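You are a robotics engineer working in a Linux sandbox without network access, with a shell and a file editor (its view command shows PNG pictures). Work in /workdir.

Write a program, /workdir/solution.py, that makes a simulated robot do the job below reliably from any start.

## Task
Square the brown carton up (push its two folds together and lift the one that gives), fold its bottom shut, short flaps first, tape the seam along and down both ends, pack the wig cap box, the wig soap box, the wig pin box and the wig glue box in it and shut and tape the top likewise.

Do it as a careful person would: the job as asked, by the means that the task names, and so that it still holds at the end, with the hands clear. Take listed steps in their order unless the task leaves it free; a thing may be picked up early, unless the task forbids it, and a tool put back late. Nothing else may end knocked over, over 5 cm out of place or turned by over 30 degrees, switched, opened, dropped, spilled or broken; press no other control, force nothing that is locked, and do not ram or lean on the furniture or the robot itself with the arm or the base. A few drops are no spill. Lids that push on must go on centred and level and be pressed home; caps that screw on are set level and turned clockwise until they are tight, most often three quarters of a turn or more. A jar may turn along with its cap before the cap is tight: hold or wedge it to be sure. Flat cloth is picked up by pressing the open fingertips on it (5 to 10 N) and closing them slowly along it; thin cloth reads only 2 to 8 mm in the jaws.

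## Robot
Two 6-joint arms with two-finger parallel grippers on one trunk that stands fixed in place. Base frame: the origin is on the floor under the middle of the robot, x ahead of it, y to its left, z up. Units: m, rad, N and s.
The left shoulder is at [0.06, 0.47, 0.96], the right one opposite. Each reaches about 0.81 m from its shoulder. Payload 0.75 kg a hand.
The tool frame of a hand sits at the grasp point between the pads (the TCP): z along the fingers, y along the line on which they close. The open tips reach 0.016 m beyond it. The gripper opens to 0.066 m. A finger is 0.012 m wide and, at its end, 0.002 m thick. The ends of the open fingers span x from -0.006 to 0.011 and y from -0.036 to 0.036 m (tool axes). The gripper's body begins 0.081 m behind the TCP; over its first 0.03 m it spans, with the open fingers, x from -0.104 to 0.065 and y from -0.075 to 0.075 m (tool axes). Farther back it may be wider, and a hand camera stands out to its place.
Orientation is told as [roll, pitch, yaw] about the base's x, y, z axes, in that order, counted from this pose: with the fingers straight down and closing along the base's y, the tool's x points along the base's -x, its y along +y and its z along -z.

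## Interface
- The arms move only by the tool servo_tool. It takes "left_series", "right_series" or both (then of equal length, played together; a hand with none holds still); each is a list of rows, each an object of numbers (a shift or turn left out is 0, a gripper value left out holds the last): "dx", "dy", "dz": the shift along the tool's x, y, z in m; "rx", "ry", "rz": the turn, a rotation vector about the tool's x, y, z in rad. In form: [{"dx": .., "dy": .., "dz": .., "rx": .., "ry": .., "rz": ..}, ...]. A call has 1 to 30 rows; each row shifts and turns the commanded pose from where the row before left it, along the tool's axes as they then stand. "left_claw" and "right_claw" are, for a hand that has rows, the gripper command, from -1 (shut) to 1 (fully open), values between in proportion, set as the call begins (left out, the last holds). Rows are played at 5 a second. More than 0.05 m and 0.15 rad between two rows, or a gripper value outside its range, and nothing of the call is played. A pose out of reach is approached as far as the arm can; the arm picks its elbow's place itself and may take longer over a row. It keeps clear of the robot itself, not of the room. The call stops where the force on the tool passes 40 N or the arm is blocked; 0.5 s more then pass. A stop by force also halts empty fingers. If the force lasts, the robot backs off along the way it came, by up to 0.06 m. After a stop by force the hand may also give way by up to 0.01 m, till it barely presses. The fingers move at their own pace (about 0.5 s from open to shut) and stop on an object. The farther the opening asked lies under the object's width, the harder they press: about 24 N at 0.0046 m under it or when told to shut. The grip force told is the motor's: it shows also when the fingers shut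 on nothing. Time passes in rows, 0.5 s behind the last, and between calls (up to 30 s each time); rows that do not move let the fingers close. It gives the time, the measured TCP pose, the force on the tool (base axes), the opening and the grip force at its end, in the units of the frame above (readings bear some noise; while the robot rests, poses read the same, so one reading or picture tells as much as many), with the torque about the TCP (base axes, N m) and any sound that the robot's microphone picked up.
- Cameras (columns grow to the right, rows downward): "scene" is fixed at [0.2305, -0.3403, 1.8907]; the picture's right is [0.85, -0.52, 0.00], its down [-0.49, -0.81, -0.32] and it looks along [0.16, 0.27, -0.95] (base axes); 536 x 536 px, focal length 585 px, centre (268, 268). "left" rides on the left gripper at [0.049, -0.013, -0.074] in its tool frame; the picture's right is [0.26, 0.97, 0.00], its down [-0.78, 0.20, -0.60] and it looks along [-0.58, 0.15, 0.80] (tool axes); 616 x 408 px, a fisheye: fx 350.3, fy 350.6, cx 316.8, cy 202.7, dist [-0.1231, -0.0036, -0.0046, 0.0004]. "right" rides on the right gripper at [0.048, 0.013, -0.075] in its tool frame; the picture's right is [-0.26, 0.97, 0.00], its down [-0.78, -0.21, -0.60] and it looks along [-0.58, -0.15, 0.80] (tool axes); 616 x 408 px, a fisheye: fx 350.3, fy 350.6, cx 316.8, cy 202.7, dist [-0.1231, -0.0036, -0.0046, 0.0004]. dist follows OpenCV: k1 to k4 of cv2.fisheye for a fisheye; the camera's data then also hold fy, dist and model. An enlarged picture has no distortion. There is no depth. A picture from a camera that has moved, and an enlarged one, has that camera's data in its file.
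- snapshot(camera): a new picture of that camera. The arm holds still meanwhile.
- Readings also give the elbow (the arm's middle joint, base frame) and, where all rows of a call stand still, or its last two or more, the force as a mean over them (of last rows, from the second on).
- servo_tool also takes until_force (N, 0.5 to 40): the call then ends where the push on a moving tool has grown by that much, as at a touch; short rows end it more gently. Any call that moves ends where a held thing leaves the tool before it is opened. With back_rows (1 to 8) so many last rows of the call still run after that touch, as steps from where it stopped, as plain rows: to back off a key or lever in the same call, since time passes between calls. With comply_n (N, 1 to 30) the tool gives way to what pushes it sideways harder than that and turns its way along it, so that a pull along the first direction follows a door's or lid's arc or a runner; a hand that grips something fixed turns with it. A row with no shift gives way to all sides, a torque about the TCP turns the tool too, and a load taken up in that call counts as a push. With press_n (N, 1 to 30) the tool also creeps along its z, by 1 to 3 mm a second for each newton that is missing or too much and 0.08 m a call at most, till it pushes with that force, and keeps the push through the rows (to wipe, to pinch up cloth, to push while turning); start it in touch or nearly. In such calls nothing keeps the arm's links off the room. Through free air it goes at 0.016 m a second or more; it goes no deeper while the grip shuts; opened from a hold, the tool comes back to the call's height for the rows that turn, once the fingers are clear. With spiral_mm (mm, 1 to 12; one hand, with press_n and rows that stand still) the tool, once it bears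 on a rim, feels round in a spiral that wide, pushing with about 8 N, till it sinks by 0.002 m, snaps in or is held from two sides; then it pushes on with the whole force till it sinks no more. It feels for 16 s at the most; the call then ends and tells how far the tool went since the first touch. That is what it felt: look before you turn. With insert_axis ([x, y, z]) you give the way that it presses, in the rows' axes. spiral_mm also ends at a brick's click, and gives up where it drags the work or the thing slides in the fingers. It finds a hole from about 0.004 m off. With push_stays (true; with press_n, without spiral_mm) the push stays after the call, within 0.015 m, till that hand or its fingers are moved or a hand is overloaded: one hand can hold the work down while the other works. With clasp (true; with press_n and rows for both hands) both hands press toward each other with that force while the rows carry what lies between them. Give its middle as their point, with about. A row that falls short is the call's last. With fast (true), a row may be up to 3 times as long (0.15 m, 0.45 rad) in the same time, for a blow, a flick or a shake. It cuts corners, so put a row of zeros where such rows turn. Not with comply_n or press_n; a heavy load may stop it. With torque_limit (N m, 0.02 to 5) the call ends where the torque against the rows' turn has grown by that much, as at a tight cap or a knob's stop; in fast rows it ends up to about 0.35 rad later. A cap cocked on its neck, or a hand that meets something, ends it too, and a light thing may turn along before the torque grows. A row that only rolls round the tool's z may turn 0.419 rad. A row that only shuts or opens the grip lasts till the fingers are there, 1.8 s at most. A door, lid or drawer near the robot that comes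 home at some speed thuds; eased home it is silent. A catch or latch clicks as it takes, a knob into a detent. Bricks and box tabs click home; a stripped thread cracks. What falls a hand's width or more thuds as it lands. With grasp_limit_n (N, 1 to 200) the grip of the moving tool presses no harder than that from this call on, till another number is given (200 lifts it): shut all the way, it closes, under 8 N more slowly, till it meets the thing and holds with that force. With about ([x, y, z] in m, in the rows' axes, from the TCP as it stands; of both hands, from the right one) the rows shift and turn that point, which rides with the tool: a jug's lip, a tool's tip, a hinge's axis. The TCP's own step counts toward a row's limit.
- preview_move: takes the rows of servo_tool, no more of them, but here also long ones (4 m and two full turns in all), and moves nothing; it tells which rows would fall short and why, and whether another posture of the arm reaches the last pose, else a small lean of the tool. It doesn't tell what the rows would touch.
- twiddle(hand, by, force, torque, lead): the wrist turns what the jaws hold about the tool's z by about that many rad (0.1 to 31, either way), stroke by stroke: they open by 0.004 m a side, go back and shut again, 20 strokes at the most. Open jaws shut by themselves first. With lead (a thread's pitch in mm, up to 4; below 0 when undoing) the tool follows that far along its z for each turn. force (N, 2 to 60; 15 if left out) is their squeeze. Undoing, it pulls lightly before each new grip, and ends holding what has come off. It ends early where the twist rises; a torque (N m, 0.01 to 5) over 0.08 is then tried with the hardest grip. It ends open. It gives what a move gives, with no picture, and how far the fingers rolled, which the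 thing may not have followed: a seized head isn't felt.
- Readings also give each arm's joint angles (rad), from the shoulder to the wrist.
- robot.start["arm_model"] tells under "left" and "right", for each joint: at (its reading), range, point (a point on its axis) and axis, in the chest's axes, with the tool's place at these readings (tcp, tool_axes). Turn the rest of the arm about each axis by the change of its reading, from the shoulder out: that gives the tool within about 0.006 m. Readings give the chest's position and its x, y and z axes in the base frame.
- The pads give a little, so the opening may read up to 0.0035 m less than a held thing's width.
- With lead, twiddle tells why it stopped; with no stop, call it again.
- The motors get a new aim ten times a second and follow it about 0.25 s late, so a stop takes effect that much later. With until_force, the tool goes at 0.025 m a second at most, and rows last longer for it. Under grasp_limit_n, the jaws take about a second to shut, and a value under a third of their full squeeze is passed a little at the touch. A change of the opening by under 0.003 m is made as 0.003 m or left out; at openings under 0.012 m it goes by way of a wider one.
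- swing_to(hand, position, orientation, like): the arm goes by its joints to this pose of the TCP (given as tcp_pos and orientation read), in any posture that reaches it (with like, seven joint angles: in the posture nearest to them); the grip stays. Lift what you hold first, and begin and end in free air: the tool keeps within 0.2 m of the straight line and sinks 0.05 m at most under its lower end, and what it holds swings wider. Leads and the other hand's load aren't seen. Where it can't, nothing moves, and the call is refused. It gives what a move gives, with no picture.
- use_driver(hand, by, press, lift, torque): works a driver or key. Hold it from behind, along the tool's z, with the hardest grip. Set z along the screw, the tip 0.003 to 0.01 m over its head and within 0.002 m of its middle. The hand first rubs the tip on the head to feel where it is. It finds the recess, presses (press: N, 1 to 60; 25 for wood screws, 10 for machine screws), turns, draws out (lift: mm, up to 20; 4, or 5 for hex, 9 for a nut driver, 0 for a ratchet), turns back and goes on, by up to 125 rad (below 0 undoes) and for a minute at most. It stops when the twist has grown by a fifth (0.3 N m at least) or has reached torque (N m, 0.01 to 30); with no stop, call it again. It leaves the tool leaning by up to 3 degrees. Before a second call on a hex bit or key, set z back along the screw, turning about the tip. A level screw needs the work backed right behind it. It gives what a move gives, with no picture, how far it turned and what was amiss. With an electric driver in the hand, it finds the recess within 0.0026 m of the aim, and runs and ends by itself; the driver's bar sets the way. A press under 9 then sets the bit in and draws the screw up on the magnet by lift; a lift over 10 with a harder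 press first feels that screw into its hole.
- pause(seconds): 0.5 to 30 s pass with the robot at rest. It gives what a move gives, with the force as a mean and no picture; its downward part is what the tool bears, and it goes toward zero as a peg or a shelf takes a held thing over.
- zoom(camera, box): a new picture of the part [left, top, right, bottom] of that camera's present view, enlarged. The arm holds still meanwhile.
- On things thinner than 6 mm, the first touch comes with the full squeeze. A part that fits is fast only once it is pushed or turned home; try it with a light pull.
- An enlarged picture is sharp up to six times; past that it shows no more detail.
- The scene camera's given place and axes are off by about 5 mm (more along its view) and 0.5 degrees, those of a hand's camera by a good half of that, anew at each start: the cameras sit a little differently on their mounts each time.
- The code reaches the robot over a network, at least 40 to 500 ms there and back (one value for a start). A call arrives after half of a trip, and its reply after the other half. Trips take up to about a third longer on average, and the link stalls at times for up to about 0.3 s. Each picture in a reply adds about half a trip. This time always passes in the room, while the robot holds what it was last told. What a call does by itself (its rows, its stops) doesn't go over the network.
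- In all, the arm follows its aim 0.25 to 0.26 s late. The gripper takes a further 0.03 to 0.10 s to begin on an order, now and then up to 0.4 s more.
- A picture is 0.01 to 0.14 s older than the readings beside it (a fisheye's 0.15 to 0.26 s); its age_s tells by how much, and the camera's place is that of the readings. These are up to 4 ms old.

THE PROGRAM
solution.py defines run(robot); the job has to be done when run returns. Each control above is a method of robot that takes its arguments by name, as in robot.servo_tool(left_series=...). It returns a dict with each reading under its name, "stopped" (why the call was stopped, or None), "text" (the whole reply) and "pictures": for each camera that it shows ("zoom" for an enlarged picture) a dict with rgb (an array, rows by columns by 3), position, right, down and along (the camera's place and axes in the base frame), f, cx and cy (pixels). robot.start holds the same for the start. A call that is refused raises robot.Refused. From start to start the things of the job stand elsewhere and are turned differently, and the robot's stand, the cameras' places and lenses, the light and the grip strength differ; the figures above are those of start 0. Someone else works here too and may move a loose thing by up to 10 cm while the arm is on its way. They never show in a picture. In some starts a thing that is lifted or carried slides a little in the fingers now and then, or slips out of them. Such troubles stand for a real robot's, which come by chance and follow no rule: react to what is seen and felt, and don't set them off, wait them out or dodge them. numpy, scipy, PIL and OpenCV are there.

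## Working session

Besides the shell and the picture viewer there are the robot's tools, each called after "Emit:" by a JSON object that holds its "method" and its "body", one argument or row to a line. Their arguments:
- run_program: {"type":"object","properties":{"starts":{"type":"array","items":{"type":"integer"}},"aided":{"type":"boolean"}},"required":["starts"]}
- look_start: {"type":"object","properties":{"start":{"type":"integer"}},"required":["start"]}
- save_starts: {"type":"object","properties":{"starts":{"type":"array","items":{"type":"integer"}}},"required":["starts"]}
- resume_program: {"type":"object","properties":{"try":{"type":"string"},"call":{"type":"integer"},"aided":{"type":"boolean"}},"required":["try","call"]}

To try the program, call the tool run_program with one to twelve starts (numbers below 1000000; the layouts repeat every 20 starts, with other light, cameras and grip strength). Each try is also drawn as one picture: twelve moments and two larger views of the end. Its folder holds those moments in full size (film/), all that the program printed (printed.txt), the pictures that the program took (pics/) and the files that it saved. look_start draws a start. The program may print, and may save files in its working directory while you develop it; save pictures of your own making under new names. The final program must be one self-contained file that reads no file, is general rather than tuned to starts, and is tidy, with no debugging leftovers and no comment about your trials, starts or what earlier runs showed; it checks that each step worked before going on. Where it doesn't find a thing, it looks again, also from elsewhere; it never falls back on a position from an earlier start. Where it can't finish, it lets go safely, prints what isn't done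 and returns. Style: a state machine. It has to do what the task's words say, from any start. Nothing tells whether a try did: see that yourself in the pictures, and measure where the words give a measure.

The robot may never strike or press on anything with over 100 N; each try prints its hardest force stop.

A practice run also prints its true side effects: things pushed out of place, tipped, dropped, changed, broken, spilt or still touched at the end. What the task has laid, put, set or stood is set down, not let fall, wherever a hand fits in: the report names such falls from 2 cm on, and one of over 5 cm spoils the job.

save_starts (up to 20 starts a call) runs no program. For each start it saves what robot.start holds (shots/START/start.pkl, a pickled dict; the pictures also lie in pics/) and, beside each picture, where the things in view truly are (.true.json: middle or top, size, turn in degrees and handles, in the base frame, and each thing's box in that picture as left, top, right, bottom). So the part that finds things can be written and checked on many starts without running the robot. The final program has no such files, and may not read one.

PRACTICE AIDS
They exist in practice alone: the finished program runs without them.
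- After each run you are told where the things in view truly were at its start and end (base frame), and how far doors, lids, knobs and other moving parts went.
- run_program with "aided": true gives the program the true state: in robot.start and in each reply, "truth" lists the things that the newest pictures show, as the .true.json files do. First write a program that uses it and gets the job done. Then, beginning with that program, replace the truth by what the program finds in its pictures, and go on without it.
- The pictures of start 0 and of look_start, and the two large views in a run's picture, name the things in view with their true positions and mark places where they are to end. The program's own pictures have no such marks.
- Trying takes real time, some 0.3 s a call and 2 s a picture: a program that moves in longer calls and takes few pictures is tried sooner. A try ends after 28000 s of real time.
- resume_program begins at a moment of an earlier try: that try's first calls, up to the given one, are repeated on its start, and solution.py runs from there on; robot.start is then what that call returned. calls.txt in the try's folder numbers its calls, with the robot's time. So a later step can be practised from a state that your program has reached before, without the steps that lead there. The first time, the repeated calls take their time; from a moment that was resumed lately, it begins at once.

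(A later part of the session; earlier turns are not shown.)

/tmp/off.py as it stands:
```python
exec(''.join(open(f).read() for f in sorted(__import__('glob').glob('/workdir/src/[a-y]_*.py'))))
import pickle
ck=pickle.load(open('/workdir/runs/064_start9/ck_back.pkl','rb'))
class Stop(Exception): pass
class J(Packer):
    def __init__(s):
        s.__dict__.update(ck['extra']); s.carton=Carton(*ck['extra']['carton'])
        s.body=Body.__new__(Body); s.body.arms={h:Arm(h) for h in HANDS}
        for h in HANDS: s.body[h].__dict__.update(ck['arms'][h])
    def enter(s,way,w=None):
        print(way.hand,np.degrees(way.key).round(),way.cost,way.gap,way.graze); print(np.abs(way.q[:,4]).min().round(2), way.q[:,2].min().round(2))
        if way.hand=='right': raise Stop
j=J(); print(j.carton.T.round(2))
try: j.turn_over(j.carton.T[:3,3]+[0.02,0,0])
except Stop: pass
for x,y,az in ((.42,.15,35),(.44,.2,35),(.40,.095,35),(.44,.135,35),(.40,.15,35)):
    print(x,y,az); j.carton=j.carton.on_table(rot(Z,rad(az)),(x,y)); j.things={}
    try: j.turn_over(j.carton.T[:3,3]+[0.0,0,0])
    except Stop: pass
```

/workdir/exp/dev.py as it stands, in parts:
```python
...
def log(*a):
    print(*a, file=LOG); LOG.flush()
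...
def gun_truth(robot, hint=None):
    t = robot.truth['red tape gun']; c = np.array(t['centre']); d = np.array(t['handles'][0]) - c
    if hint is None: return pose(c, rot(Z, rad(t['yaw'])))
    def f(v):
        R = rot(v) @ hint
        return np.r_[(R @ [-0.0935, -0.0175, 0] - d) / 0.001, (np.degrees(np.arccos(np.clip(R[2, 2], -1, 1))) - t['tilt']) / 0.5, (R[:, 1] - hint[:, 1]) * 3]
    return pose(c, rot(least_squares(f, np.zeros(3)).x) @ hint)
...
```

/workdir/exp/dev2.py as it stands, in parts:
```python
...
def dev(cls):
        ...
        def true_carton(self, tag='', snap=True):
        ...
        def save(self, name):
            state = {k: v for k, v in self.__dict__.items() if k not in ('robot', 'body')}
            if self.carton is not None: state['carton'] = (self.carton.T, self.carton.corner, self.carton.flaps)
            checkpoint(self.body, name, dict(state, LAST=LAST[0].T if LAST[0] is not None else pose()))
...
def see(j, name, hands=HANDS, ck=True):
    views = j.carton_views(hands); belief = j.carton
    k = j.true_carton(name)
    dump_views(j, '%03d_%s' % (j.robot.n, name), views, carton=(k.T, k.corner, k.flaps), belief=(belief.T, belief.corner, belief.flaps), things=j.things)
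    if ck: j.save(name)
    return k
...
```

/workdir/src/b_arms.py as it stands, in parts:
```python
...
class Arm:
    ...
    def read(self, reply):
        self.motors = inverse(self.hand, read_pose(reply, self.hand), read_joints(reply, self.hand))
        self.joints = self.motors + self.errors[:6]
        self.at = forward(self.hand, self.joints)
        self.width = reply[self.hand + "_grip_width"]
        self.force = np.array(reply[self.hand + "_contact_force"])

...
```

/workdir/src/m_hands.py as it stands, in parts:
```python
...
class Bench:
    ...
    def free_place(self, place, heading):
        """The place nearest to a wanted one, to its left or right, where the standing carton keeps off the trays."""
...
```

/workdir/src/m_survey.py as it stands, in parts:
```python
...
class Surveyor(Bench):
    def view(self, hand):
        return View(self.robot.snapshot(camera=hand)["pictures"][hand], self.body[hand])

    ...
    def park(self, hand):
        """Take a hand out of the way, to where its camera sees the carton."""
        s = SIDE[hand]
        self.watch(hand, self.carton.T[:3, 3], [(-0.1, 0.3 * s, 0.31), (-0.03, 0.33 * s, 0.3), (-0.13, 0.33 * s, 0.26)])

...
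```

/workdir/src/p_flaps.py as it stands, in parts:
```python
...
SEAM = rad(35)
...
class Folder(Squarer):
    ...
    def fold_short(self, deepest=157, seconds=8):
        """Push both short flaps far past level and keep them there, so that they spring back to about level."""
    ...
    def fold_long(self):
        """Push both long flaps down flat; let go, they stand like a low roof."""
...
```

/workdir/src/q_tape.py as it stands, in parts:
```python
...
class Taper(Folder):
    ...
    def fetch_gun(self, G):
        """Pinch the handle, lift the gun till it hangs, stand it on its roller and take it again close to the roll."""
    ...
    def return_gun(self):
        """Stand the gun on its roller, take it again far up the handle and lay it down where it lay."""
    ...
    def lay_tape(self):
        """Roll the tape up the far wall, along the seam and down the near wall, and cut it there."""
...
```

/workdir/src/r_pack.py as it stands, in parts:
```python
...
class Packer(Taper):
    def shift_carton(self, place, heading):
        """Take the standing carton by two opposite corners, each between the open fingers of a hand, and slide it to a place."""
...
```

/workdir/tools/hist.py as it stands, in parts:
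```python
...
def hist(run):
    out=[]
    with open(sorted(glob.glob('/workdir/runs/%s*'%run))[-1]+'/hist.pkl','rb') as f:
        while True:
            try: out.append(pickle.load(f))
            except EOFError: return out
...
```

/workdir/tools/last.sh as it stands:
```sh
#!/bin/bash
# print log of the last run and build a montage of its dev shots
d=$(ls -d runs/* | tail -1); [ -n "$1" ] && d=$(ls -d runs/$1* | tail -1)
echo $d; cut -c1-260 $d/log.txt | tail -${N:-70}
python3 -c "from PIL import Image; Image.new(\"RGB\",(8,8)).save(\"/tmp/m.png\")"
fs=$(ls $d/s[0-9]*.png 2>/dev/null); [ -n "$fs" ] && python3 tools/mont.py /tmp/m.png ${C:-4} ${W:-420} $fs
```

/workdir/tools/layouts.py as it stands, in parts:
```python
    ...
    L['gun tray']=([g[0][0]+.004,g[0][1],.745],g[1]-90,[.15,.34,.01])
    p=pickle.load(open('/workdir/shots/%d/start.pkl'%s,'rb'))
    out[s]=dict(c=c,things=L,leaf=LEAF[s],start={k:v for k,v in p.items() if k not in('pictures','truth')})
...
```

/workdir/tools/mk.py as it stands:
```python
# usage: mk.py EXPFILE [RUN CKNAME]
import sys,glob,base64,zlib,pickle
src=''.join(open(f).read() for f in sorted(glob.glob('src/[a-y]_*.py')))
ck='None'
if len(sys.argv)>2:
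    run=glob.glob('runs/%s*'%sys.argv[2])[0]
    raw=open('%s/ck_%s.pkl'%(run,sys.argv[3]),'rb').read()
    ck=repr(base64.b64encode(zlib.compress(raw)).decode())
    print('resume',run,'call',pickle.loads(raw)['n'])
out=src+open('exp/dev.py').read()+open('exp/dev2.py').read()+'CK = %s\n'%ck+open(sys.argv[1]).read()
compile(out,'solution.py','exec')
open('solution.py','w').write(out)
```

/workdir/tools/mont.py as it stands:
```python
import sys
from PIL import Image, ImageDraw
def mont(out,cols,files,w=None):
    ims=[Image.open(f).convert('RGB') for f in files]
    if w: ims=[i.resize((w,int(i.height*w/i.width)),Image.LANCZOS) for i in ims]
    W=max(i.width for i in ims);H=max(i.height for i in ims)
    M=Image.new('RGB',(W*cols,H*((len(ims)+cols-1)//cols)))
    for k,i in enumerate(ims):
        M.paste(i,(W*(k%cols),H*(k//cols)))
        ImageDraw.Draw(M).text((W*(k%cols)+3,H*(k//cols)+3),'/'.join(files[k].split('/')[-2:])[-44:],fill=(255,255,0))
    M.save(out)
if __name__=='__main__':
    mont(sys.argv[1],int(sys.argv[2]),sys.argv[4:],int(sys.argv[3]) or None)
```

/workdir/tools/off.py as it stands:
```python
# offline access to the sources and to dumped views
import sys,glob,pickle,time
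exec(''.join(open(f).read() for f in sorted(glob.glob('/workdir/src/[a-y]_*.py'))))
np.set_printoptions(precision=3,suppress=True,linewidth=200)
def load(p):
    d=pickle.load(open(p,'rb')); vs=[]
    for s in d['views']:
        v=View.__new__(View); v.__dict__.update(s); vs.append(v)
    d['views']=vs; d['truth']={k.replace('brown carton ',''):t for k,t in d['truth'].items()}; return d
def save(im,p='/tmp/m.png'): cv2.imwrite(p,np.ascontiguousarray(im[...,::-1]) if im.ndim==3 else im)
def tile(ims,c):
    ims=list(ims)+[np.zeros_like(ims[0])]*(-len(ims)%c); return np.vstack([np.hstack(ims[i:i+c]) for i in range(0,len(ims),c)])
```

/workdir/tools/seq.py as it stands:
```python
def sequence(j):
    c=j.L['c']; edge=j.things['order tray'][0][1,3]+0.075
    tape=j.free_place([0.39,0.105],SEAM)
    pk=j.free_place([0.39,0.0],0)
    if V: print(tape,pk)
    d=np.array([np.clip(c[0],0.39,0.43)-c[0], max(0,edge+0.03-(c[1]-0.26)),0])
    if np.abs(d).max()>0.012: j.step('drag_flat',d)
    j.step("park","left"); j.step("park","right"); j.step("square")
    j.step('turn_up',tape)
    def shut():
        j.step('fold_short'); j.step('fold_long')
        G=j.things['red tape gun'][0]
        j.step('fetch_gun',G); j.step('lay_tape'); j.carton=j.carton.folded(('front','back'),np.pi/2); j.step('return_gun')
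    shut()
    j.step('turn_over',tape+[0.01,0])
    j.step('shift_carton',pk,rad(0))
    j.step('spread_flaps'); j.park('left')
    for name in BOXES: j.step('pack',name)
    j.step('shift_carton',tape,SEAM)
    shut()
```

```bash
cd /workdir; N=300 tools/last.sh | grep -v -E "^    travel|checkpoint" | sed -E 's/ F [-0-9,]+//g; s/ \(err.*//; s/ \[[-0-9. ]+\] \[[-0-9. ]+\]$//' | awk '/wig cap box/ && !s {s=1} {if (!s || /wig|\.\. call|cost|^\[.*packed/) print}' | cut -c1-170
```

```text
runs/088_start9
    left (8, -90) cost 5.5 gap 9 graze 34
    right (45, -24, 0) cost 2.5 gap 79 graze 12
[205 t330] near L 324,213,851 m 0,1,0 w51 R 444,7,859 m -1,-2,1 w0
     carton 388,111,866 ex az32 el-0 ez 0,0,-100 corner 87.6 bottom 90,94,90,96 top 1,0,0,0
[206 t331] clasped L 336,191,852 m 0,1,1 w51 R 428,31,857 m -3,1,-1 w0
     carton 386,113,866 ex az31 el-0 ez 0,0,-100 corner 87.6 bottom 90,94,90,96 top -2,0,0,0
[207 t333] half L 346,194,910 m 1,0,0 w51 R 437,33,918 m -3,1,-1 w0
     carton 388,112,922 ex az28 el30 ez 42,26,-87 corner 87.6 bottom 90,94,90,96 top -1,0,0,0
[208 t336] turned L 358,198,870 m 0,0,0 w51 R 448,36,879 m -3,1,-2 w0
     carton 394,112,868 ex az-57 el86 ez 85,52,0 corner 87.6 bottom 90,93,90,95 top -1,0,0,0
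[209 t337] down L 358,197,854 m 0,0,0 w51 R 449,37,864 m -2,2,0 w0
     carton 395,111,857 ex az-52 el90 ez 85,52,0 corner 87.6 bottom 90,93,90,95 top -1,0,0,0
[210 t339] off L 346,217,854 m 1,-2,0 w51 R 464,14,864 m 0,0,0 w0
     carton 393,114,853 ex az122 el88 ez 85,52,0 corner 87.6 bottom 90,93,90,95 top -1,0,0,0
[211 t342] near L 341,217,856 m -1,0,-1 w51 R 463,13,865 m 0,-1,1 w0
     carton 393,114,853 ex az122 el88 ez 85,52,0 corner 87.6 bottom 90,93,90,95 top -1,0,0,0
[212 t344] clasped L 356,198,855 m 0,2,-2 w52 R 448,36,864 m -3,1,-1 w0
     carton 394,112,854 ex az120 el88 ez 86,51,0 corner 87.6 bottom 90,93,90,95 top -1,0,0,0
[213 t346] half L 358,195,891 m 2,1,-1 w51 R 450,34,900 m -1,1,0 w0
     carton 398,111,878 ex az-148 el61 ez 77,42,48 corner 87.6 bottom 90,93,90,95 top -1,0,0,0
[214 t349] turned L 350,186,822 m 0,0,1 w51 R 440,24,830 m -3,1,-2 w0
     carton 403,111,806 ex az-148 el1 ez 5,-5,100 corner 87.6 bottom 90,92,90,94 top -1,0,0,0
[215 t350] down L 351,185,808 m 1,-1,2 w51 R 441,23,814 m -2,0,-2 w0
     carton 404,109,795 ex az-148 el0 ez 2,-2,100 corner 87.6 bottom 90,92,90,94 top -1,0,0,0
[216 t352] off L 339,206,805 m 2,-1,-1 w51 R 456,3,816 m 0,0,0 w0
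     carton 403,110,792 ex az-149 el0 ez 0,0,100 corner 87.6 bottom 90,92,90,94 top -1,0,0,0
    left (0, 180) cost 0.6 gap 131 graze inf
    right (0, 240) cost 0.4 gap 155 graze inf
[226 t364] upright L 312,342,1037 m 1,0,2 w66 R 316,-126,1044 m 0,0,0 w66
     carton 403,110,792 ex az-149 el0 ez 0,0,100 corner 87.6 bottom 90,92,90,94 top -1,0,0,0
    left (50, 80, 0) cost 1.1 gap 34 graze 19
    right (30, 80, 0) cost 1.0 gap 19 graze 24
[231 t374] clasped L 450,220,823 m -3,-4,-1 w60 R 351,-6,820 m -1,0,1 w60
     carton 402,110,792 ex az-149 el0 ez 0,0,100 corner 87.6 bottom 90,92,90,94 top -1,0,0,0
[232 t377] slid L 478,77,822 m -5,-4,-2 w60 R 299,-83,821 m 3,1,3 w60
     carton 388,1,792 ex az179 el0 ez 0,0,100 corner 87.6 bottom 90,92,90,94 top -1,0,0,0
    left (0, 40) cost 0.5 gap 179 graze inf
    right (0, 220) cost 0.6 gap 166 graze inf
[243 t389] shifted L 316,233,1044 m -1,0,0 w66 R 303,-233,1041 m 1,0,-1 w66
     carton 388,1,792 ex az179 el0 ez 0,0,100 corner 87.6 bottom 90,92,90,94 top -1,0,0,0
    right (25, 0, 270) cost 0.4 gap 48 graze inf
    left (15, 0, 270) cost 1.2 gap 29 graze inf
[249 t401] inside L 388,50,907 m -1,0,-1 w0 R 389,-52,909 m 1,-1,1 w0
     carton 388,1,792 ex az179 el0 ez 0,0,100 corner 87.6 bottom 90,92,90,94 top -1,0,0,0
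[250 t403] spread L 388,127,881 m -2,-8,10 w0 R 387,-130,876 m 0,6,7 w0
     carton 385,-2,792 ex az179 el0 ez 0,0,100 corner 87.6 bottom 90,92,90,94 top -69,0,-77,0
    left (0, 280) cost 0.6 gap 146 graze inf
    right (0, 260) cost 0.1 gap 160 graze inf
[259 t412] spread L 312,246,1032 m 0,0,1 w66 R 306,-230,1045 m 0,0,0 w66
     carton 384,1,792 ex az179 el0 ez 0,0,100 corner 87.6 bottom 90,91,90,94 top -33,0,-37,0
    right (18, -8) cost 0.9 gap 18 graze inf
[263 t418] down L 312,247,1032 m -1,1,0 w66 R 281,-199,778 m 0,0,-1 w66
     carton 384,1,792 ex az179 el-0 ez 0,0,100 corner 87.6 bottom 90,91,90,93 top -33,0,-37,0
     wig cap box in carton -103,-205,-31 in tool 8,0,15 yaw -97.0 tilt 0 foot [0.744, 0.778]
     wig cap box in carton -105,-206,27 in tool 8,1,16 yaw -97.0 tilt 0 foot [0.802, 0.837]
    right (14, 8) cost 1.3 gap 10 graze inf
     wig cap box in carton -3,-2,169 in tool 7,2,15 yaw -91.0 tilt 10 foot [0.936, 0.985]
     wig cap box in carton -2,15,8 in tool 7,1,15 yaw -91.0 tilt 8 foot [0.777, 0.823]
     wig cap box in carton -1,15,-19 in tool 7,0,15 yaw -91.0 tilt 9 foot [0.749, 0.796]
     wig cap box in carton 0,14,-31 in tool 11,0,26 yaw -91.0 tilt 0 foot [0.744, 0.778]
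     wig cap box in carton 1,14,-31 in tool 65,-1,196 yaw -91.0 tilt 0 foot [0.744, 0.778]
    right (18, 0) cost 0.4 gap 20 graze inf
     wig soap box in carton -18,-210,-32 in tool 9,-1,16 yaw -95.0 tilt 0 foot [0.744, 0.776]
     wig soap box in carton -22,-211,28 in tool 7,2,13 yaw -95.0 tilt 0 foot [0.803, 0.836]
    right (14, 8) cost 1.8 gap 9 graze inf
     wig soap box in carton -1,-3,166 in tool 8,2,15 yaw -90.0 tilt 5 foot [0.938, 0.978]
     wig soap box in carton 56,18,25 in tool 8,2,13 yaw -92.0 tilt 22 foot [0.789, 0.844]
     wig soap box in carton 65,17,-12 in tool 8,1,13 yaw -92.0 tilt 22 foot [0.752, 0.808]
     wig soap box in carton 70,16,-29 in tool 13,8,30 yaw -90.0 tilt 0 foot [0.747, 0.779]
     wig soap box in carton 70,16,-29 in tool 62,-69,195 yaw -90.0 tilt 0 foot [0.747, 0.779]
    right (18, 0) cost 0.2 gap 25 graze inf
     wig pin box in carton -15,-229,-34 in tool 23,79,7 yaw -92.0 tilt 0 foot [0.744, 0.772]
     wig pin box in carton -15,-229,-34 in tool 40,82,65 yaw -92.0 tilt 0 foot [0.744, 0.772]
    right (14, 8) cost 2.2 gap 9 graze inf
     wig pin box in carton -15,-229,-34 in tool 293,18,108 yaw -92.0 tilt 0 foot [0.744, 0.772]
     wig pin box in carton -15,-229,-34 in tool 255,-62,-12 yaw -92.0 tilt 0 foot [0.744, 0.772]
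     wig pin box in carton -15,-229,-34 in tool 246,-52,-49 yaw -92.0 tilt 0 foot [0.744, 0.772]
     wig pin box in carton -15,-229,-34 in tool 245,-53,-53 yaw -92.0 tilt 0 foot [0.744, 0.772]
     wig pin box in carton -15,-229,-34 in tool 290,17,104 yaw -92.0 tilt 0 foot [0.744, 0.772]
    right (18, 0) cost 0.2 gap 33 graze inf
     wig glue box in carton 137,-222,-33 in tool 7,0,15 yaw -92.0 tilt 0 foot [0.744, 0.774]
     wig glue box in carton 136,-223,29 in tool 6,2,13 yaw -92.0 tilt 0 foot [0.806, 0.836]
    right (22, 0) cost 0.3 gap 16 graze inf
     wig glue box in carton -2,0,166 in tool 6,2,15 yaw -91.0 tilt 5 foot [0.939, 0.978]
     wig glue box in carton -2,21,41 in tool 6,1,15 yaw -91.0 tilt 4 foot [0.814, 0.851]
     wig glue box in carton -3,20,12 in tool 6,1,15 yaw -90.0 tilt 4 foot [0.785, 0.822]
     wig glue box in carton -3,22,1 in tool 7,1,24 yaw -90.0 tilt 0 foot [0.778, 0.808]
     wig glue box in carton -3,22,1 in tool 44,4,168 yaw -90.0 tilt 0 foot [0.778, 0.808]
    left (0, 280) cost 0.0 gap 144 graze inf
    right (0, 300) cost 0.0 gap 163 graze inf
[321 t515] packed L 308,247,1032 m 1,1,0 w66 R 308,-232,1045 m -1,0,-1 w66
```

```bash
cd /workdir
cp runs/087_start9/v_*.pkl runs/088_start9/v_*.pkl keep/views/
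```

```text
(no output)
```

```bash
cd /workdir; cat > exp/w5.py <<'E'
def run(robot):
    j = dev(Packer)(robot); b = j.body; r = j.robot
    tape = j.free_place([0.39, 0.105], SEAM)
    j.shift_carton(tape, SEAM); see(j, 'home')
    j.fold_short(146, 18); see(j, 'short2')
    j.fold_long(); see(j, 'long2')
    j.fetch_gun(gun_truth(r)); j.true_carton('gun'); j.save('gun')
    j.lay_tape(); j.save('taped')
    j.park('right'); j.true_carton('taped')
    j.return_gun(); see(j, 'end')
E
python3 tools/mk.py exp/w5.py 088_start9 packed
cat > tools/lg.sh <<'E'
#!/bin/bash
# short form of the last run's log
N=${N:-300} /workdir/tools/last.sh $1 | grep -v -E "^    travel|checkpoint" | sed -E 's/ F [-0-9,]+//g; s/ \(err.*//; s/ \[[-0-9. ]+\] \[[-0-9. ]+\]$//; s/ el-?0 ez 0,0,-?100//' | cut -c1-${W2:-180}
E
chmod +x tools/lg.sh
```

```text
resume runs/088_start9 call 321
```

Emit:
{"method": "resume_program", "body": {
  "try": "088_start9",
  "call": 321,
  "aided": true
}}

```text
start 9: the program ran to its end; ended at 712 s after 114 calls; force stops 0; side effects: none; picture: runs/089_start9/film.png
truly, at the start (base frame, m): brown carton middle [0.4, 0.165, 0.742], turned -90.0 degrees; wig cap box middle [0.278, -0.202, 0.761], turned -97.0 degrees; brown carton inside top [0.355, 0.165, 0.818], turned -90.0 degrees; wig soap box middle [0.364, -0.209, 0.76], turned -95.0 degrees; wig pin box middle [0.446, -0.216, 0.758], turned -94.0 degrees; wig glue box middle [0.517, -0.222, 0.759], turned -92.0 degrees; brown carton left bottom flap middle [0.315, 0.2, 0.748], turned to 0.0 degrees (shut 90.0, open 0.0); brown carton front bottom flap middle [0.311, 0.165, 0.742], turned to 0.0 degrees (shut 90.0, open 0.0); brown carton left wall middle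 [0.4, 0.2, 0.748], turned to 2.0 degrees (shut 90.0, open 0.0); brown carton back bottom flap middle [0.311, 0.015, 0.751], turned to 0.0 degrees (shut 90.0, open 0.0); order tray middle [0.398, -0.212, 0.745], turned -95.0 degrees; brown carton back wall middle [0.4, 0.015, 0.751], turned to 178.0 degrees (shut 90.0, open 0.0); brown carton left top flap middle [0.485, 0.2, 0.748], turned to 0.0 degrees (shut 90.0, open 0.0); brown carton front top flap middle [0.489, 0.165, 0.742], turned to 0.0 degrees (shut 90.0, open 0.0); brown carton back top flap middle [0.489, 0.015, 0.751], turned to 0.0 degrees (shut 90.0, open 0.0); red tape gun middle [0.401, 0.418, 0.773], turned -4.0 degrees
truly, at the end (base frame, m): brown carton middle [0.347, 0.182, 0.792], turned 26.0 degrees; wig pin box middle [0.365, -0.227, 0.758], turned -92.0 degrees; red tape gun middle [0.386, 0.421, 0.773], turned -4.0 degrees; brown carton front top flap middle [0.364, 0.148, 0.843], turned to 90.4 degrees (shut 90.0, open 0.0); brown carton left top flap middle [0.316, 0.082, 0.837], turned to 93.3 degrees (shut 90.0, open 0.0); brown carton back top flap middle [0.401, 0.08, 0.843], turned to 90.4 degrees (shut 90.0, open 0.0); packing tray middle [0.406, 0.417, 0.745], turned -94.0 degrees; brown carton left wall middle [0.282, 0.064, 0.792], turned to 88.7 degrees (shut 90.0, open 0.0); brown carton back wall middle [0.418, 0.046, 0.792], turned to 91.3 degrees (shut 90.0, open 0.0); brown carton right top flap middle [0.449, 0.146, 0.838], turned to 91.5 degrees (shut 90.0, open 0.0); order tray middle [0.398, -0.212, 0.745], turned -95.0 degrees; brown carton right wall middle [0.483, 0.163, 0.792], turned to 88.7 degrees (shut 90.0, open 0.0)
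truly, parts that move: brown carton left bottom flap turns from 90 (shut) to 0 (open) degrees: 0 at the start, 0 to 93.8 on the way, 90.8 at the end; brown carton front bottom flap turns from 90 (shut) to 0 (open) degrees: 0 at the start, 0 to 90.4 on the way, 90.2 at the end; brown carton left wall turns from 90 (shut) to 0 (open) degrees: 2 at the start, 2 to 88.7 on the way, 88.7 at the end; brown carton back bottom flap turns from 90 (shut) to 0 (open) degrees: 0 at the start, 0 to 90.5 on the way, 90.2 at the end; brown carton back wall turns from 90 (shut) to 0 (open) degrees: 178 at the start, 91.3 to 178 on the way, 91.3 at the end; brown carton left top flap turns from 90 (shut) to 0 (open) degrees: 0 at the start, 0 to 153.8 on the way, 93.3 at the end; brown carton front top flap turns from 90 (shut) to 0 (open) degrees: 0 at the start, -68.6 to 90.5 on the way, 90.4 at the end; brown carton back top flap turns from 90 (shut) to 0 (open) degrees: 0 at the start, -76.6 to 90.4 on the way, 90.4 at the end
```

```bash
cd /workdir; tools/lg.sh
```

```text
runs/089_start9
    left (40, 80, 0) cost 1.2 gap 22 graze 16
    right (40, 80, 0) cost 1.2 gap 18 graze 11
[327 t527] clasped L 474,79,821 m -4,-4,-1 w60 R 291,-79,823 m 2,0,2 w60
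     carton 382,1,792 ex az179 corner 87.6 bottom 90,91,90,90 top -33,0,-37,0
[328 t530] slid L 436,220,823 m 1,-2,1 w60 R 341,-12,822 m -3,0,0 w60
     carton 390,100,792 ex az-153 corner 87.6 bottom 90,91,90,90 top -33,0,-36,0
    left (0, 160) cost 0.3 gap 161 graze inf
    right (0, 200) cost 0.7 gap 154 graze inf
[339 t542] home L 301,340,1036 m 0,1,-1 w66 R 301,-130,1038 m 0,0,-1 w66
     carton 390,101,792 ex az-152 corner 87.6 bottom 90,91,90,90 top -33,0,-36,0
    right (35, 0, -1) cost 2.3 gap 20 graze 5
    left (20, -20, 1) cost 3.9 gap 14 graze 4
[345 t556] pushed L 469,123,819 m -3,-3,-1 w0 R 324,44,817 m 0,-1,-4 w0
     carton 391,101,792 ex az-153 corner 87.6 bottom 90,91,90,90 top -33,152,-36,141
[346 t558] settled L 469,123,818 m -3,-3,-2 w0 R 323,44,817 m 0,-1,-4 w0
     carton 392,102,792 ex az-153 corner 87.6 bottom 90,91,90,90 top -33,154,-36,141
[347 t576] held L 469,123,818 m -3,-3,-2 w0 R 323,44,817 m 0,-1,-4 w0
     carton 392,104,792 ex az-152 corner 87.6 bottom 90,91,90,90 top -33,154,-36,141
    left (0, 40) cost 0.1 gap 161 graze inf
    right (0, 240) cost 0.1 gap 152 graze inf
[356 t586] short2 L 316,333,1045 m -1,0,0 w66 R 305,-130,1043 m 0,1,-1 w66
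     carton 392,105,792 ex az-152 corner 87.6 bottom 90,91,90,90 top -33,93,-36,85
    right (36, -20, 0) cost 0.7 gap 60 graze 14
    left (12, 20, 90) cost 0.3 gap 25 graze 12
[362 t598] pushed L 383,130,860 m 0,3,2 w0 R 412,73,860 m 8,-4,5 w0
     carton 385,115,792 ex az-153 corner 88.7 bottom 90,91,90,90 top 90,93,90,92
[363 t602] held L 383,130,860 m 0,3,2 w0 R 412,73,860 m 8,-4,5 w0
     carton 385,115,792 ex az-153 corner 88.7 bottom 90,91,90,90 top 90,93,90,92
    left (0, 40) cost 0.1 gap 198 graze inf
    right (0, 0) cost 0.1 gap 200 graze inf
[372 t611] long2 L 318,339,1045 m -1,1,0 w66 R 323,-136,1040 m 0,-1,-1 w66
     carton 382,114,792 ex az-154 corner 88.7 bottom 90,91,90,90 top 51,93,51,88
    left 0 cost 0.6 gap 23 graze inf
[376 t619] gripped L m 1,0,-1 w21.7 R m 2,2,-1 w65.5 | gun pinch -95,-19,3 pivot -0 play -0.9 roller -241,-157,-70 lean 90 axis 0,0,57 own 87 90 grip 18.9
[377 t623] lifted L m 2,-2,1 w22.0 R m 2,2,0 w65.5 | gun pinch -102,-20,8 pivot 108 play -0.4 roller -303,-173,-30 lean 19 axis -46,27,21 own 0 22 grip 19.5
[378 t624] hangs L m 0,-2,3 w22.0 R m 2,2,0 w65.5 | gun pinch -107,-20,7 pivot 132 play -0.9 roller -219,-218,-49 lean -2 axis -51,26,-2 own -1 -2 grip 6.8
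[380 t628] stands L m 0,1,2 w21.7 R m 2,2,0 w65.5 | gun pinch -108,-20,8 pivot 132 play -0.2 roller -225,-211,-89 lean 8 axis -50,27,-2 own 21 -2 grip 19.8
[381 t630] open L m 0,1,-1 w25.8 R m 2,2,0 w65.5 | gun pinch -106,-22,15 pivot 131 play -1.0 roller -224,-210,-90 lean 9 axis -51,25,0 own 20 -0 grip 0.2
[382 t631] slid L m -1,1,1 w25.8 R m 2,2,0 w65.5 | gun pinch -47,-21,16 pivot 131 play -1.6 roller -225,-212,-90 lean 9 axis -51,26,0 own 20 -0 grip 0.6
[384 t634] lifted L m -1,1,1 w22.0 R m 3,2,1 w65.5 | gun pinch -46,-20,16 pivot 129 play -1.4 roller -226,-207,-50 lean 10 axis -50,28,1 own 19 1 grip 18.9
[385 t634] gun L 495,363,992 m 1,-1,1 w22 R 321,-138,1041 m -1,-3,1 w66
     carton 382,114,792 ex az-154 corner 88.7 bottom 90,91,90,90 top 51,93,51,88
   measured 129.01937447182337 [-0.0453 -0.0201  0.0163]
    right (35, -1) cost 0.5 gap 54 graze inf
    left 0 cost 0.9 gap 17 graze inf
[393 t647] [-0.146, -0.043, 0.0, 0.0, 0.0, 0.0] L m 0,0,2 w22.0 R m 0,-1,-3 w52.8 | gun pinch -45,-18,17 pivot 129 play -1.2 roller -139,-1,-40 lean -1 axis -1,57,0 own -1 -0 grip 
[394 t649] [-0.13, -0.043, 10.0, 0.052, 3.5, 0.0] L m 0,0,1 w22.0 R m 0,-1,-3 w52.8 | gun pinch -45,-17,18 pivot 129 play 1.7 roller -126,-2,-41 lean 10 axis 1,57,0 own 10 -0 grip 
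[395 t650] [-0.124, -0.043, 10.0, 0.052, 3.5, 0.0] L m 0,-1,1 w22.3 R m 0,-1,-3 w52.8 | gun pinch -45,-17,18 pivot 129 play 2.7 roller -125,-2,-42 lean 11 axis 2,57,0 own 11 0 grip
  .. call 396 servo_tool ['heard: rip']
[396 t651] [-0.118, -0.043, 10.0, 0.052, 3.5, 0.0] L m -2,-1,2 w22.3 R m 0,-1,-3 w52.8 | gun pinch -45,-17,18 pivot 129 play 3.9 roller -125,-3,-41 lean 13 axis 2,57,0 own 13 0 gri
  .. call 397 servo_tool ['heard: rip']
[397 t653] [-0.112, -0.004, 10.0, 0.052, 3.5, 0.0] L m 0,-1,4 w22.6 R m 0,-1,-3 w52.8 | gun pinch -45,-17,18 pivot 129 play 5.5 roller -124,-2,0 lean 14 axis 2,57,0 own 14 0 grip 2
[398 t655] [-0.108, 0.022, 6.0, 0.0, 0.0, 0.0] L m -1,-1,1 w21.7 R m 0,-1,-3 w52.8 | gun pinch -47,-17,18 pivot 129 play 0.3 roller -108,-3,22 lean 6 axis 0,57,0 own 6 0 grip 19.0
[399 t656] [-0.108, 0.012, 8.0, 0.0, 0.0, 6.0] L m -1,-1,-1 w21.7 R m 0,-1,-3 w53.1 | gun pinch -46,-18,17 pivot 129 play -0.2 roller -106,-2,10 lean 7 axis -2,57,0 own 7 -0 grip 1
  .. call 400 servo_tool ['heard: rip']
[400 t658] [-0.045, 0.012, 8.0, 0.0, 0.0, 7.0] L m -3,-1,0 w21.7 R m 0,-1,-3 w52.8 | gun pinch -46,-18,17 pivot 129 play -0.3 roller -46,-2,11 lean 8 axis -1,57,0 own 8 -0 grip 18.
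  .. call 404 servo_tool ['heard: rip, rip']
[404 t667] [0.06, 0.012, 8.0, 0.0, 0.0, 7.0] L m -2,0,-1 w21.7 R m 1,1,-5 w0.0 | gun pinch -45,-18,17 pivot 129 play -0.2 roller 60,-1,11 lean 8 axis -1,57,0 own 8 -0 grip 18.9
  .. call 405 servo_tool ['heard: rip']
[405 t668] [0.106, 0.012, 8.0, 0.0, 0.0, 6.0] L m -3,-1,-1 w21.7 R m 1,1,-5 w0.0 | gun pinch -45,-18,18 pivot 129 play -0.1 roller 105,-2,11 lean 8 axis -1,57,0 own 8 -0 grip 18.9
[406 t671] [0.138, 0.02, 54.0, 0.0, 0.0, 0.0] L m -1,-2,1 w21.7 R m 0,1,-5 w0.0 | gun pinch -46,-19,17 pivot 129 play 0.1 roller 139,-3,17 lean 53 axis -1,57,1 own 53 1 grip 19.2
[407 t672] [0.138, -0.006, 54.0, 0.0, 0.0, 0.0] L m 1,-1,2 w21.7 R m 0,1,-5 w0.0 | gun pinch -47,-19,17 pivot 129 play -0.7 roller 141,-2,-9 lean 53 axis -1,57,1 own 53 1 grip 19.0
[408 t674] [0.126, -0.006, 52.0, -0.105, -3.5, 0.0] L m -2,-2,1 w22.9 R m 0,1,-5 w0.0 | gun pinch -47,-19,17 pivot 129 play -5.4 roller 125,-3,-9 lean 51 axis -1,57,1 own 51 1 grip
[409 t675] [0.12, -0.006, 52.0, -0.105, -3.5, 0.0] L m 1,-2,2 w23.2 R m 0,1,-5 w0.0 | gun pinch -47,-19,18 pivot 129 play -6.6 roller 126,-4,-11 lean 50 axis -1,57,1 own 50 1 grip 
  .. call 410 servo_tool ['heard: rip']
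[410 t676] [0.114, -0.04, 52.0, -0.105, -3.5, 0.0] L m 3,-1,2 w23.2 R m -1,1,-5 w0.0 | gun pinch -47,-19,17 pivot 129 play -7.0 roller 125,0,-47 lean 49 axis -1,57,2 own 49 2 grip 
  .. call 411 servo_tool ['heard: snap']
[411 t678] [0.114, -0.04, 44.0, -0.105, -3.5, 0.0] L m 3,-1,1 w23.5 R m -1,1,-5 w0.0 | gun pinch -47,-19,17 pivot 130 play -7.1 roller 126,-1,-47 lean 41 axis -3,57,2 own 41 2 grip
[412 t681] [0.114, 0.08, 5.0, 0.0, 0.0, 0.0] L m 2,0,0 w22.3 R m -1,1,-5 w0.0 | gun pinch -48,-17,18 pivot 129 play -3.6 roller 129,-4,78 lean 1 axis 2,57,0 own 1 0 grip 17.8
    right (0, 0) cost 0.1 gap 145 graze inf
[416 t685] taped L 293,65,1127 m -1,0,2 w22 R 313,-126,1041 m 0,-1,0 w66
     carton 383,114,792 ex az-154 corner 88.7 bottom 90,91,90,90 top 90,93,90,92
   measured 129.48397422907576 [-0.0487 -0.0175  0.0181]
    left 0 cost 0.5 gap 23 graze inf
[419 t690] above L m 0,0,0 w21.7 R m 1,1,0 w66.1 | gun pinch -51,-20,15 pivot 132 play -0.1 roller -227,-212,-36 lean 8 axis -51,26,-1 own 20 -1 grip 18.4
[420 t691] stands L m 0,1,3 w21.7 R m 1,1,0 w66.1 | gun pinch -50,-19,17 pivot 132 play 0.2 roller -227,-216,-89 lean 9 axis -50,28,-2 own 21 -2 grip 18.6
[421 t693] open L m 1,2,-1 w25.8 R m 2,1,0 w66.1 | gun pinch -46,-22,18 pivot 131 play -0.1 roller -227,-214,-90 lean 9 axis -52,24,0 own 21 -0 grip 0.1
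[422 t695] slid L m 0,0,-1 w25.8 R m 2,1,0 w66.1 | gun pinch -95,-22,10 pivot 111 play -0.8 roller -228,-214,-90 lean 9 axis -51,25,0 own 20 -0 grip 0.5
[423 t697] shut L m -1,0,-1 w21.7 R m 2,1,0 w66.1 | gun pinch -96,-19,11 pivot 111 play 0.0 roller -227,-216,-90 lean 10 axis -50,28,-1 own 21 -1 grip 19.7
[424 t699] tilted L m -1,0,-3 w21.7 R m 2,1,1 w66.1 | gun pinch -95,-20,10 pivot 111 play -0.1 roller -222,-217,-83 lean 26 axis -46,23,24 own 9 25 grip 19.5
[426 t703] lies L m 0,-1,2 w22.0 R m 2,1,1 w66.1 | gun pinch -89,-20,8 pivot -2 play -0.4 roller -238,-163,-64 lean 92 axis 1,-1,57 own -166 88 grip 10.4
[428 t706] left L m 0,0,0 w44.9 R m 3,1,1 w66.1 | gun pinch -89,-19,84 pivot 0 play -1.0 roller -235,-158,-70 lean 90 axis 0,0,57 own -97 90 grip 0.1
    left (0, 300) cost 0.4 gap 159 graze inf
    right (0, 0) cost 0.0 gap 192 graze inf
[435 t712] end L 310,359,1034 m 0,0,1 w66 R 311,-128,1042 m -2,-2,2 w66
     carton 383,114,792 ex az-154 corner 88.7 bottom 90,91,90,90 top 90,93,90,92
```

```bash
cd /workdir
cp runs/089_start9/v_*.pkl keep/views/; ls shots/0 shots/0/pics; cat > /tmp/v.py <<'E'
exec(open('/workdir/tools/off.py').read())
ims=[]
for s in range(20):
    d=pickle.load(open('/workdir/shots/%d/start.pkl'%s,'rb'))
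    im=cv2.resize(d['pictures']['left']['rgb'],None,fx=.62,fy=.62,interpolation=cv2.INTER_AREA).copy()
    cv2.putText(im,str(s),(5,20),0,.7,(255,255,0),2); ims.append(im)
save(tile(ims,4))
E
python3 /tmp/v.py
```

```text
shots/0:
pics
start.pkl

shots/0/pics:
000_left.json
000_left.png
000_left.true.json
000_right.json
000_right.png
000_right.true.json
000_scene.json
000_scene.png
000_scene.true.json
```

View /tmp/m.png

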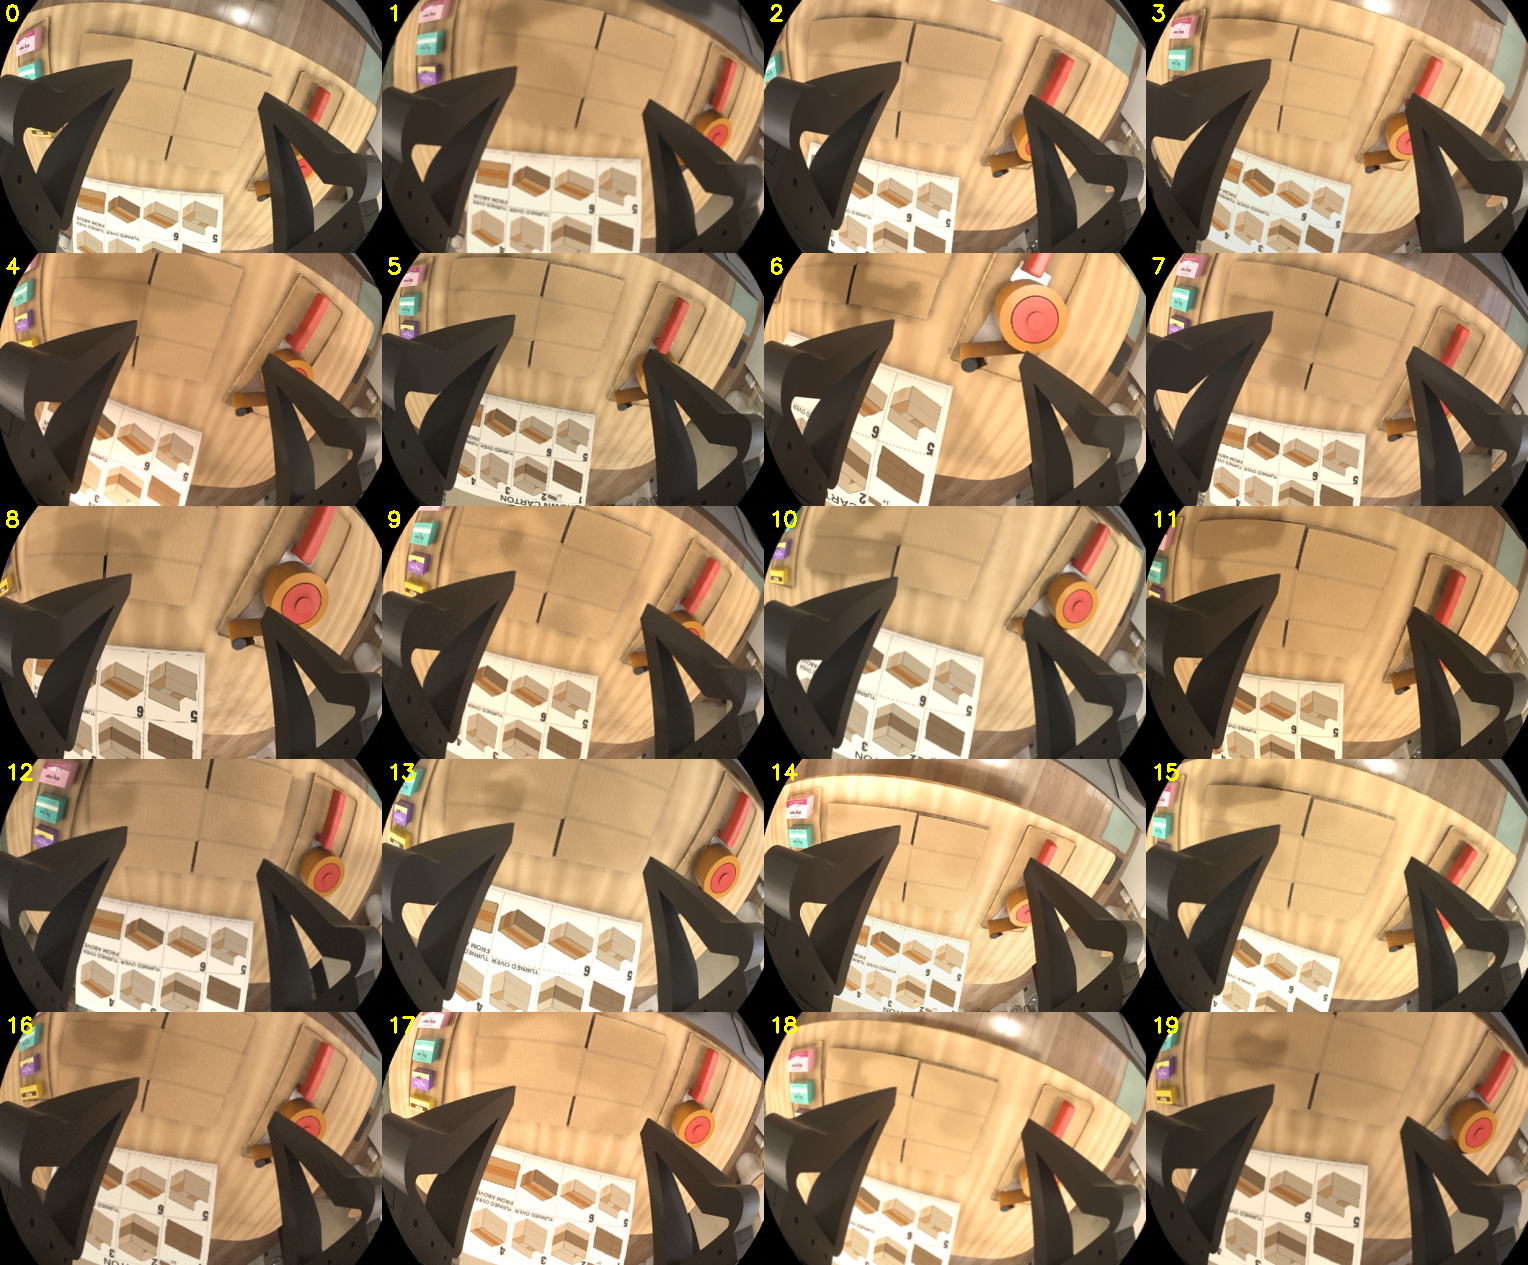

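```bash
cd /workdir; cat > /tmp/h.py <<'E'
import pickle,numpy as np
f=open('runs/088_start9/hist.pkl','rb'); last=None
while True:
    try: n,k,r,a=pickle.load(f)
    except EOFError: break
    t={x['name']:x for x in r.get('truth',[])}.get('wig pin box')
    if 284<n<298: print(n,k,r.get('time'),r['right_tcp_pos'],t and t['centre'],t and t['yaw'])
E
python3 /tmp/h.py; sed -n 1,75p tools/dry.py
```

```text
# offline dry run of the motion plan: dry.py LAYOUT... ; V=1 for all notes
import sys,glob,pickle,time,os
exec(''.join(open(f).read() for f in sorted(glob.glob('/workdir/src/[a-em-r]_*.py'))))
np.set_printoptions(precision=3,suppress=True,linewidth=200)
LAY=pickle.load(open('/workdir/tools/layouts.pkl','rb')); V=int(os.environ.get('V',0))
MOUNT={h:pose([0.049,-0.013*SIDE[h],-0.074],Rotation.from_matrix(np.column_stack([[0.26*SIDE[h],0.97,0],[-0.78,0.205*SIDE[h],-0.6],[-0.58,0.15*SIDE[h],0.8]])).as_matrix()) for h in HANDS}
class Rob:
    class Refused(Exception): pass
    t=0
    def pause(s,seconds): s.t+=seconds+.3
class DryBody(Body):
    def swing(self,hand,T,like=None):
        a=self[hand]; q=inverse(hand,T,a.joints if like is None else like)
        self.robot.t+=1+np.abs(q-a.joints).max()/0.9
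        self.J.seen(hand,np.linspace(a.joints,q,12),'swing')
        a.at,a.joints=T,q; a.restart(T)
    def move(self,speed=0.12,claws=None,push=None,rows=1,**paths):
        self.tr={h:[] for h in HANDS}
        Body.move(self,speed,claws,push,rows,**paths)
    def play(self,commands,claws,**o):
        n=len(next(iter(commands.values()))); self.robot.t+=0.2*n+0.8*(1+(n-1)//30)
        for h in commands:
            a=self[h]; a.at,a.joints=a.goal,a.q
            if h in claws: a.width=claws[h]
            if TR[h]: self.J.seen(h,np.array(TR[h]),'move'); TR[h].clear()
    def settle(self,*a,**k): self.robot.t+=1.2
    def touch(self,hand,way,most,first=0,**k):
        self.robot.t+=4; return shifted(self[hand].goal,way*0.012)
TR={h:[] for h in HANDS}
_cf=Arm.command_for
def cf(self,T):
    r=_cf(self,T); TR[self.hand].append(self.q); return r
Arm.command_for=cf
def leaflet(a,b):
    a,b=np.r_[a,TABLE],np.r_[b,TABLE]; u=unit(a-b); n=np.cross(u,Z); up=n*0.5+Z*0.866
    return pose((a+b)/2+0.1485*up,np.column_stack([u,up,np.cross(u,up)])),np.array([.21,.1485,.004])
class Dry(Packer):
    def __init__(s,n):
        L=LAY[n]; r=Rob(); r.start=L['start']; s.robot=r; s.body=DryBody(r); s.body.J=s; s.L=L
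        s.things={k:(pose(c,rot(Z,rad(y))),np.array(z)/2) for k,(c,y,z) in L['things'].items()}
        s.things['leaflet']=leaflet(*L['leaf']); s.loads={h:np.zeros((0,4)) for h in HANDS}
        s.carton=Carton(pose(L['c']+[0,-.075,.0035],LYING),rad(1.5)); s.lines=[]; s.low={}
        s.mounts={h:MOUNT[h] for h in HANDS}
        for h in HANDS: s.body.swing(h,s.body[h].at)
        for h in HANDS: TR[h].clear()
    def seen(s,h,Q,how):
        T=np.array([forward(h,q) for q in Q]); sh=s.shape(h)
        for name,b in list(s.things.items())+[('trunk',TRUNK[0])]:
            if name in TRAYS: continue
            g=gaps(h,Q,T,sh,parts(name,*b)).min(); s.low[h[0]+':'+name]=min(s.low.get(h[0]+':'+name,1),g)
        g=gaps(h,Q[-1:],T[-1:],sh,s.arm(other(h))).min(); s.low['arms']=min(s.low.get('arms',1),g)
        s.low[h[0]+':elbow']=min(s.low.get(h[0]+':elbow',1),(Q[:,2].min()-STRETCHED)/10)
    def note(s,*w):
        if V: print('     ',*w)
        if w[0]=='travel': s.lines.append(('t'+w[1][0],w[2]))
        elif w[0] in HANDS: s.lines.append((w[0][0].upper(),float(w[2].split()[1])))
    def check(s,*a): pass
    gcheck=bcheck=measure_gun=save=check
    def step(s,name,*a):
        s.lines=[]; s.low={}; t0=time.process_time(); r0=s.robot.t; err=''
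        try: getattr(s,name)(*a)
        except Trouble as e: err='FAIL '+str(e)
        bad=['%s %.0f'%x for x in s.lines if x[1]>(12 if x[0][0]!='t' else 9)]+['%s %.0f'%(k,v*1000) for k,v in s.low.items() if v<0.012]
        if V or bad or err: print('  %-13s %3.0fs cpu %.1f'%(name+(a[0][3:7] if name=='pack' else ''),s.robot.t-r0,time.process_time()-t0),'; '.join(bad),err)
        if err: raise Trouble(err)
exec(open('/workdir/tools/seq.py').read())
if __name__=='__main__':
    for n in map(int,sys.argv[1:] or range(20)):
        j=Dry(n); print('layout',n,j.L['c'][:2]); t0=time.process_time()
        try: sequence(j)
        except Trouble: pass
        print('  total %.0f s, cpu %.0f'%(j.robot.t,time.process_time()-t0))Traceback (most recent call last):
  File "/tmp/h.py", line 7, in <module>
    if 284<n<298: print(n,k,r.get('time'),r['right_tcp_pos'],t and t['centre'],t and t['yaw'])
                                          ~^^^^^^^^^^^^^^^^^
KeyError: 'right_tcp_pos'
```

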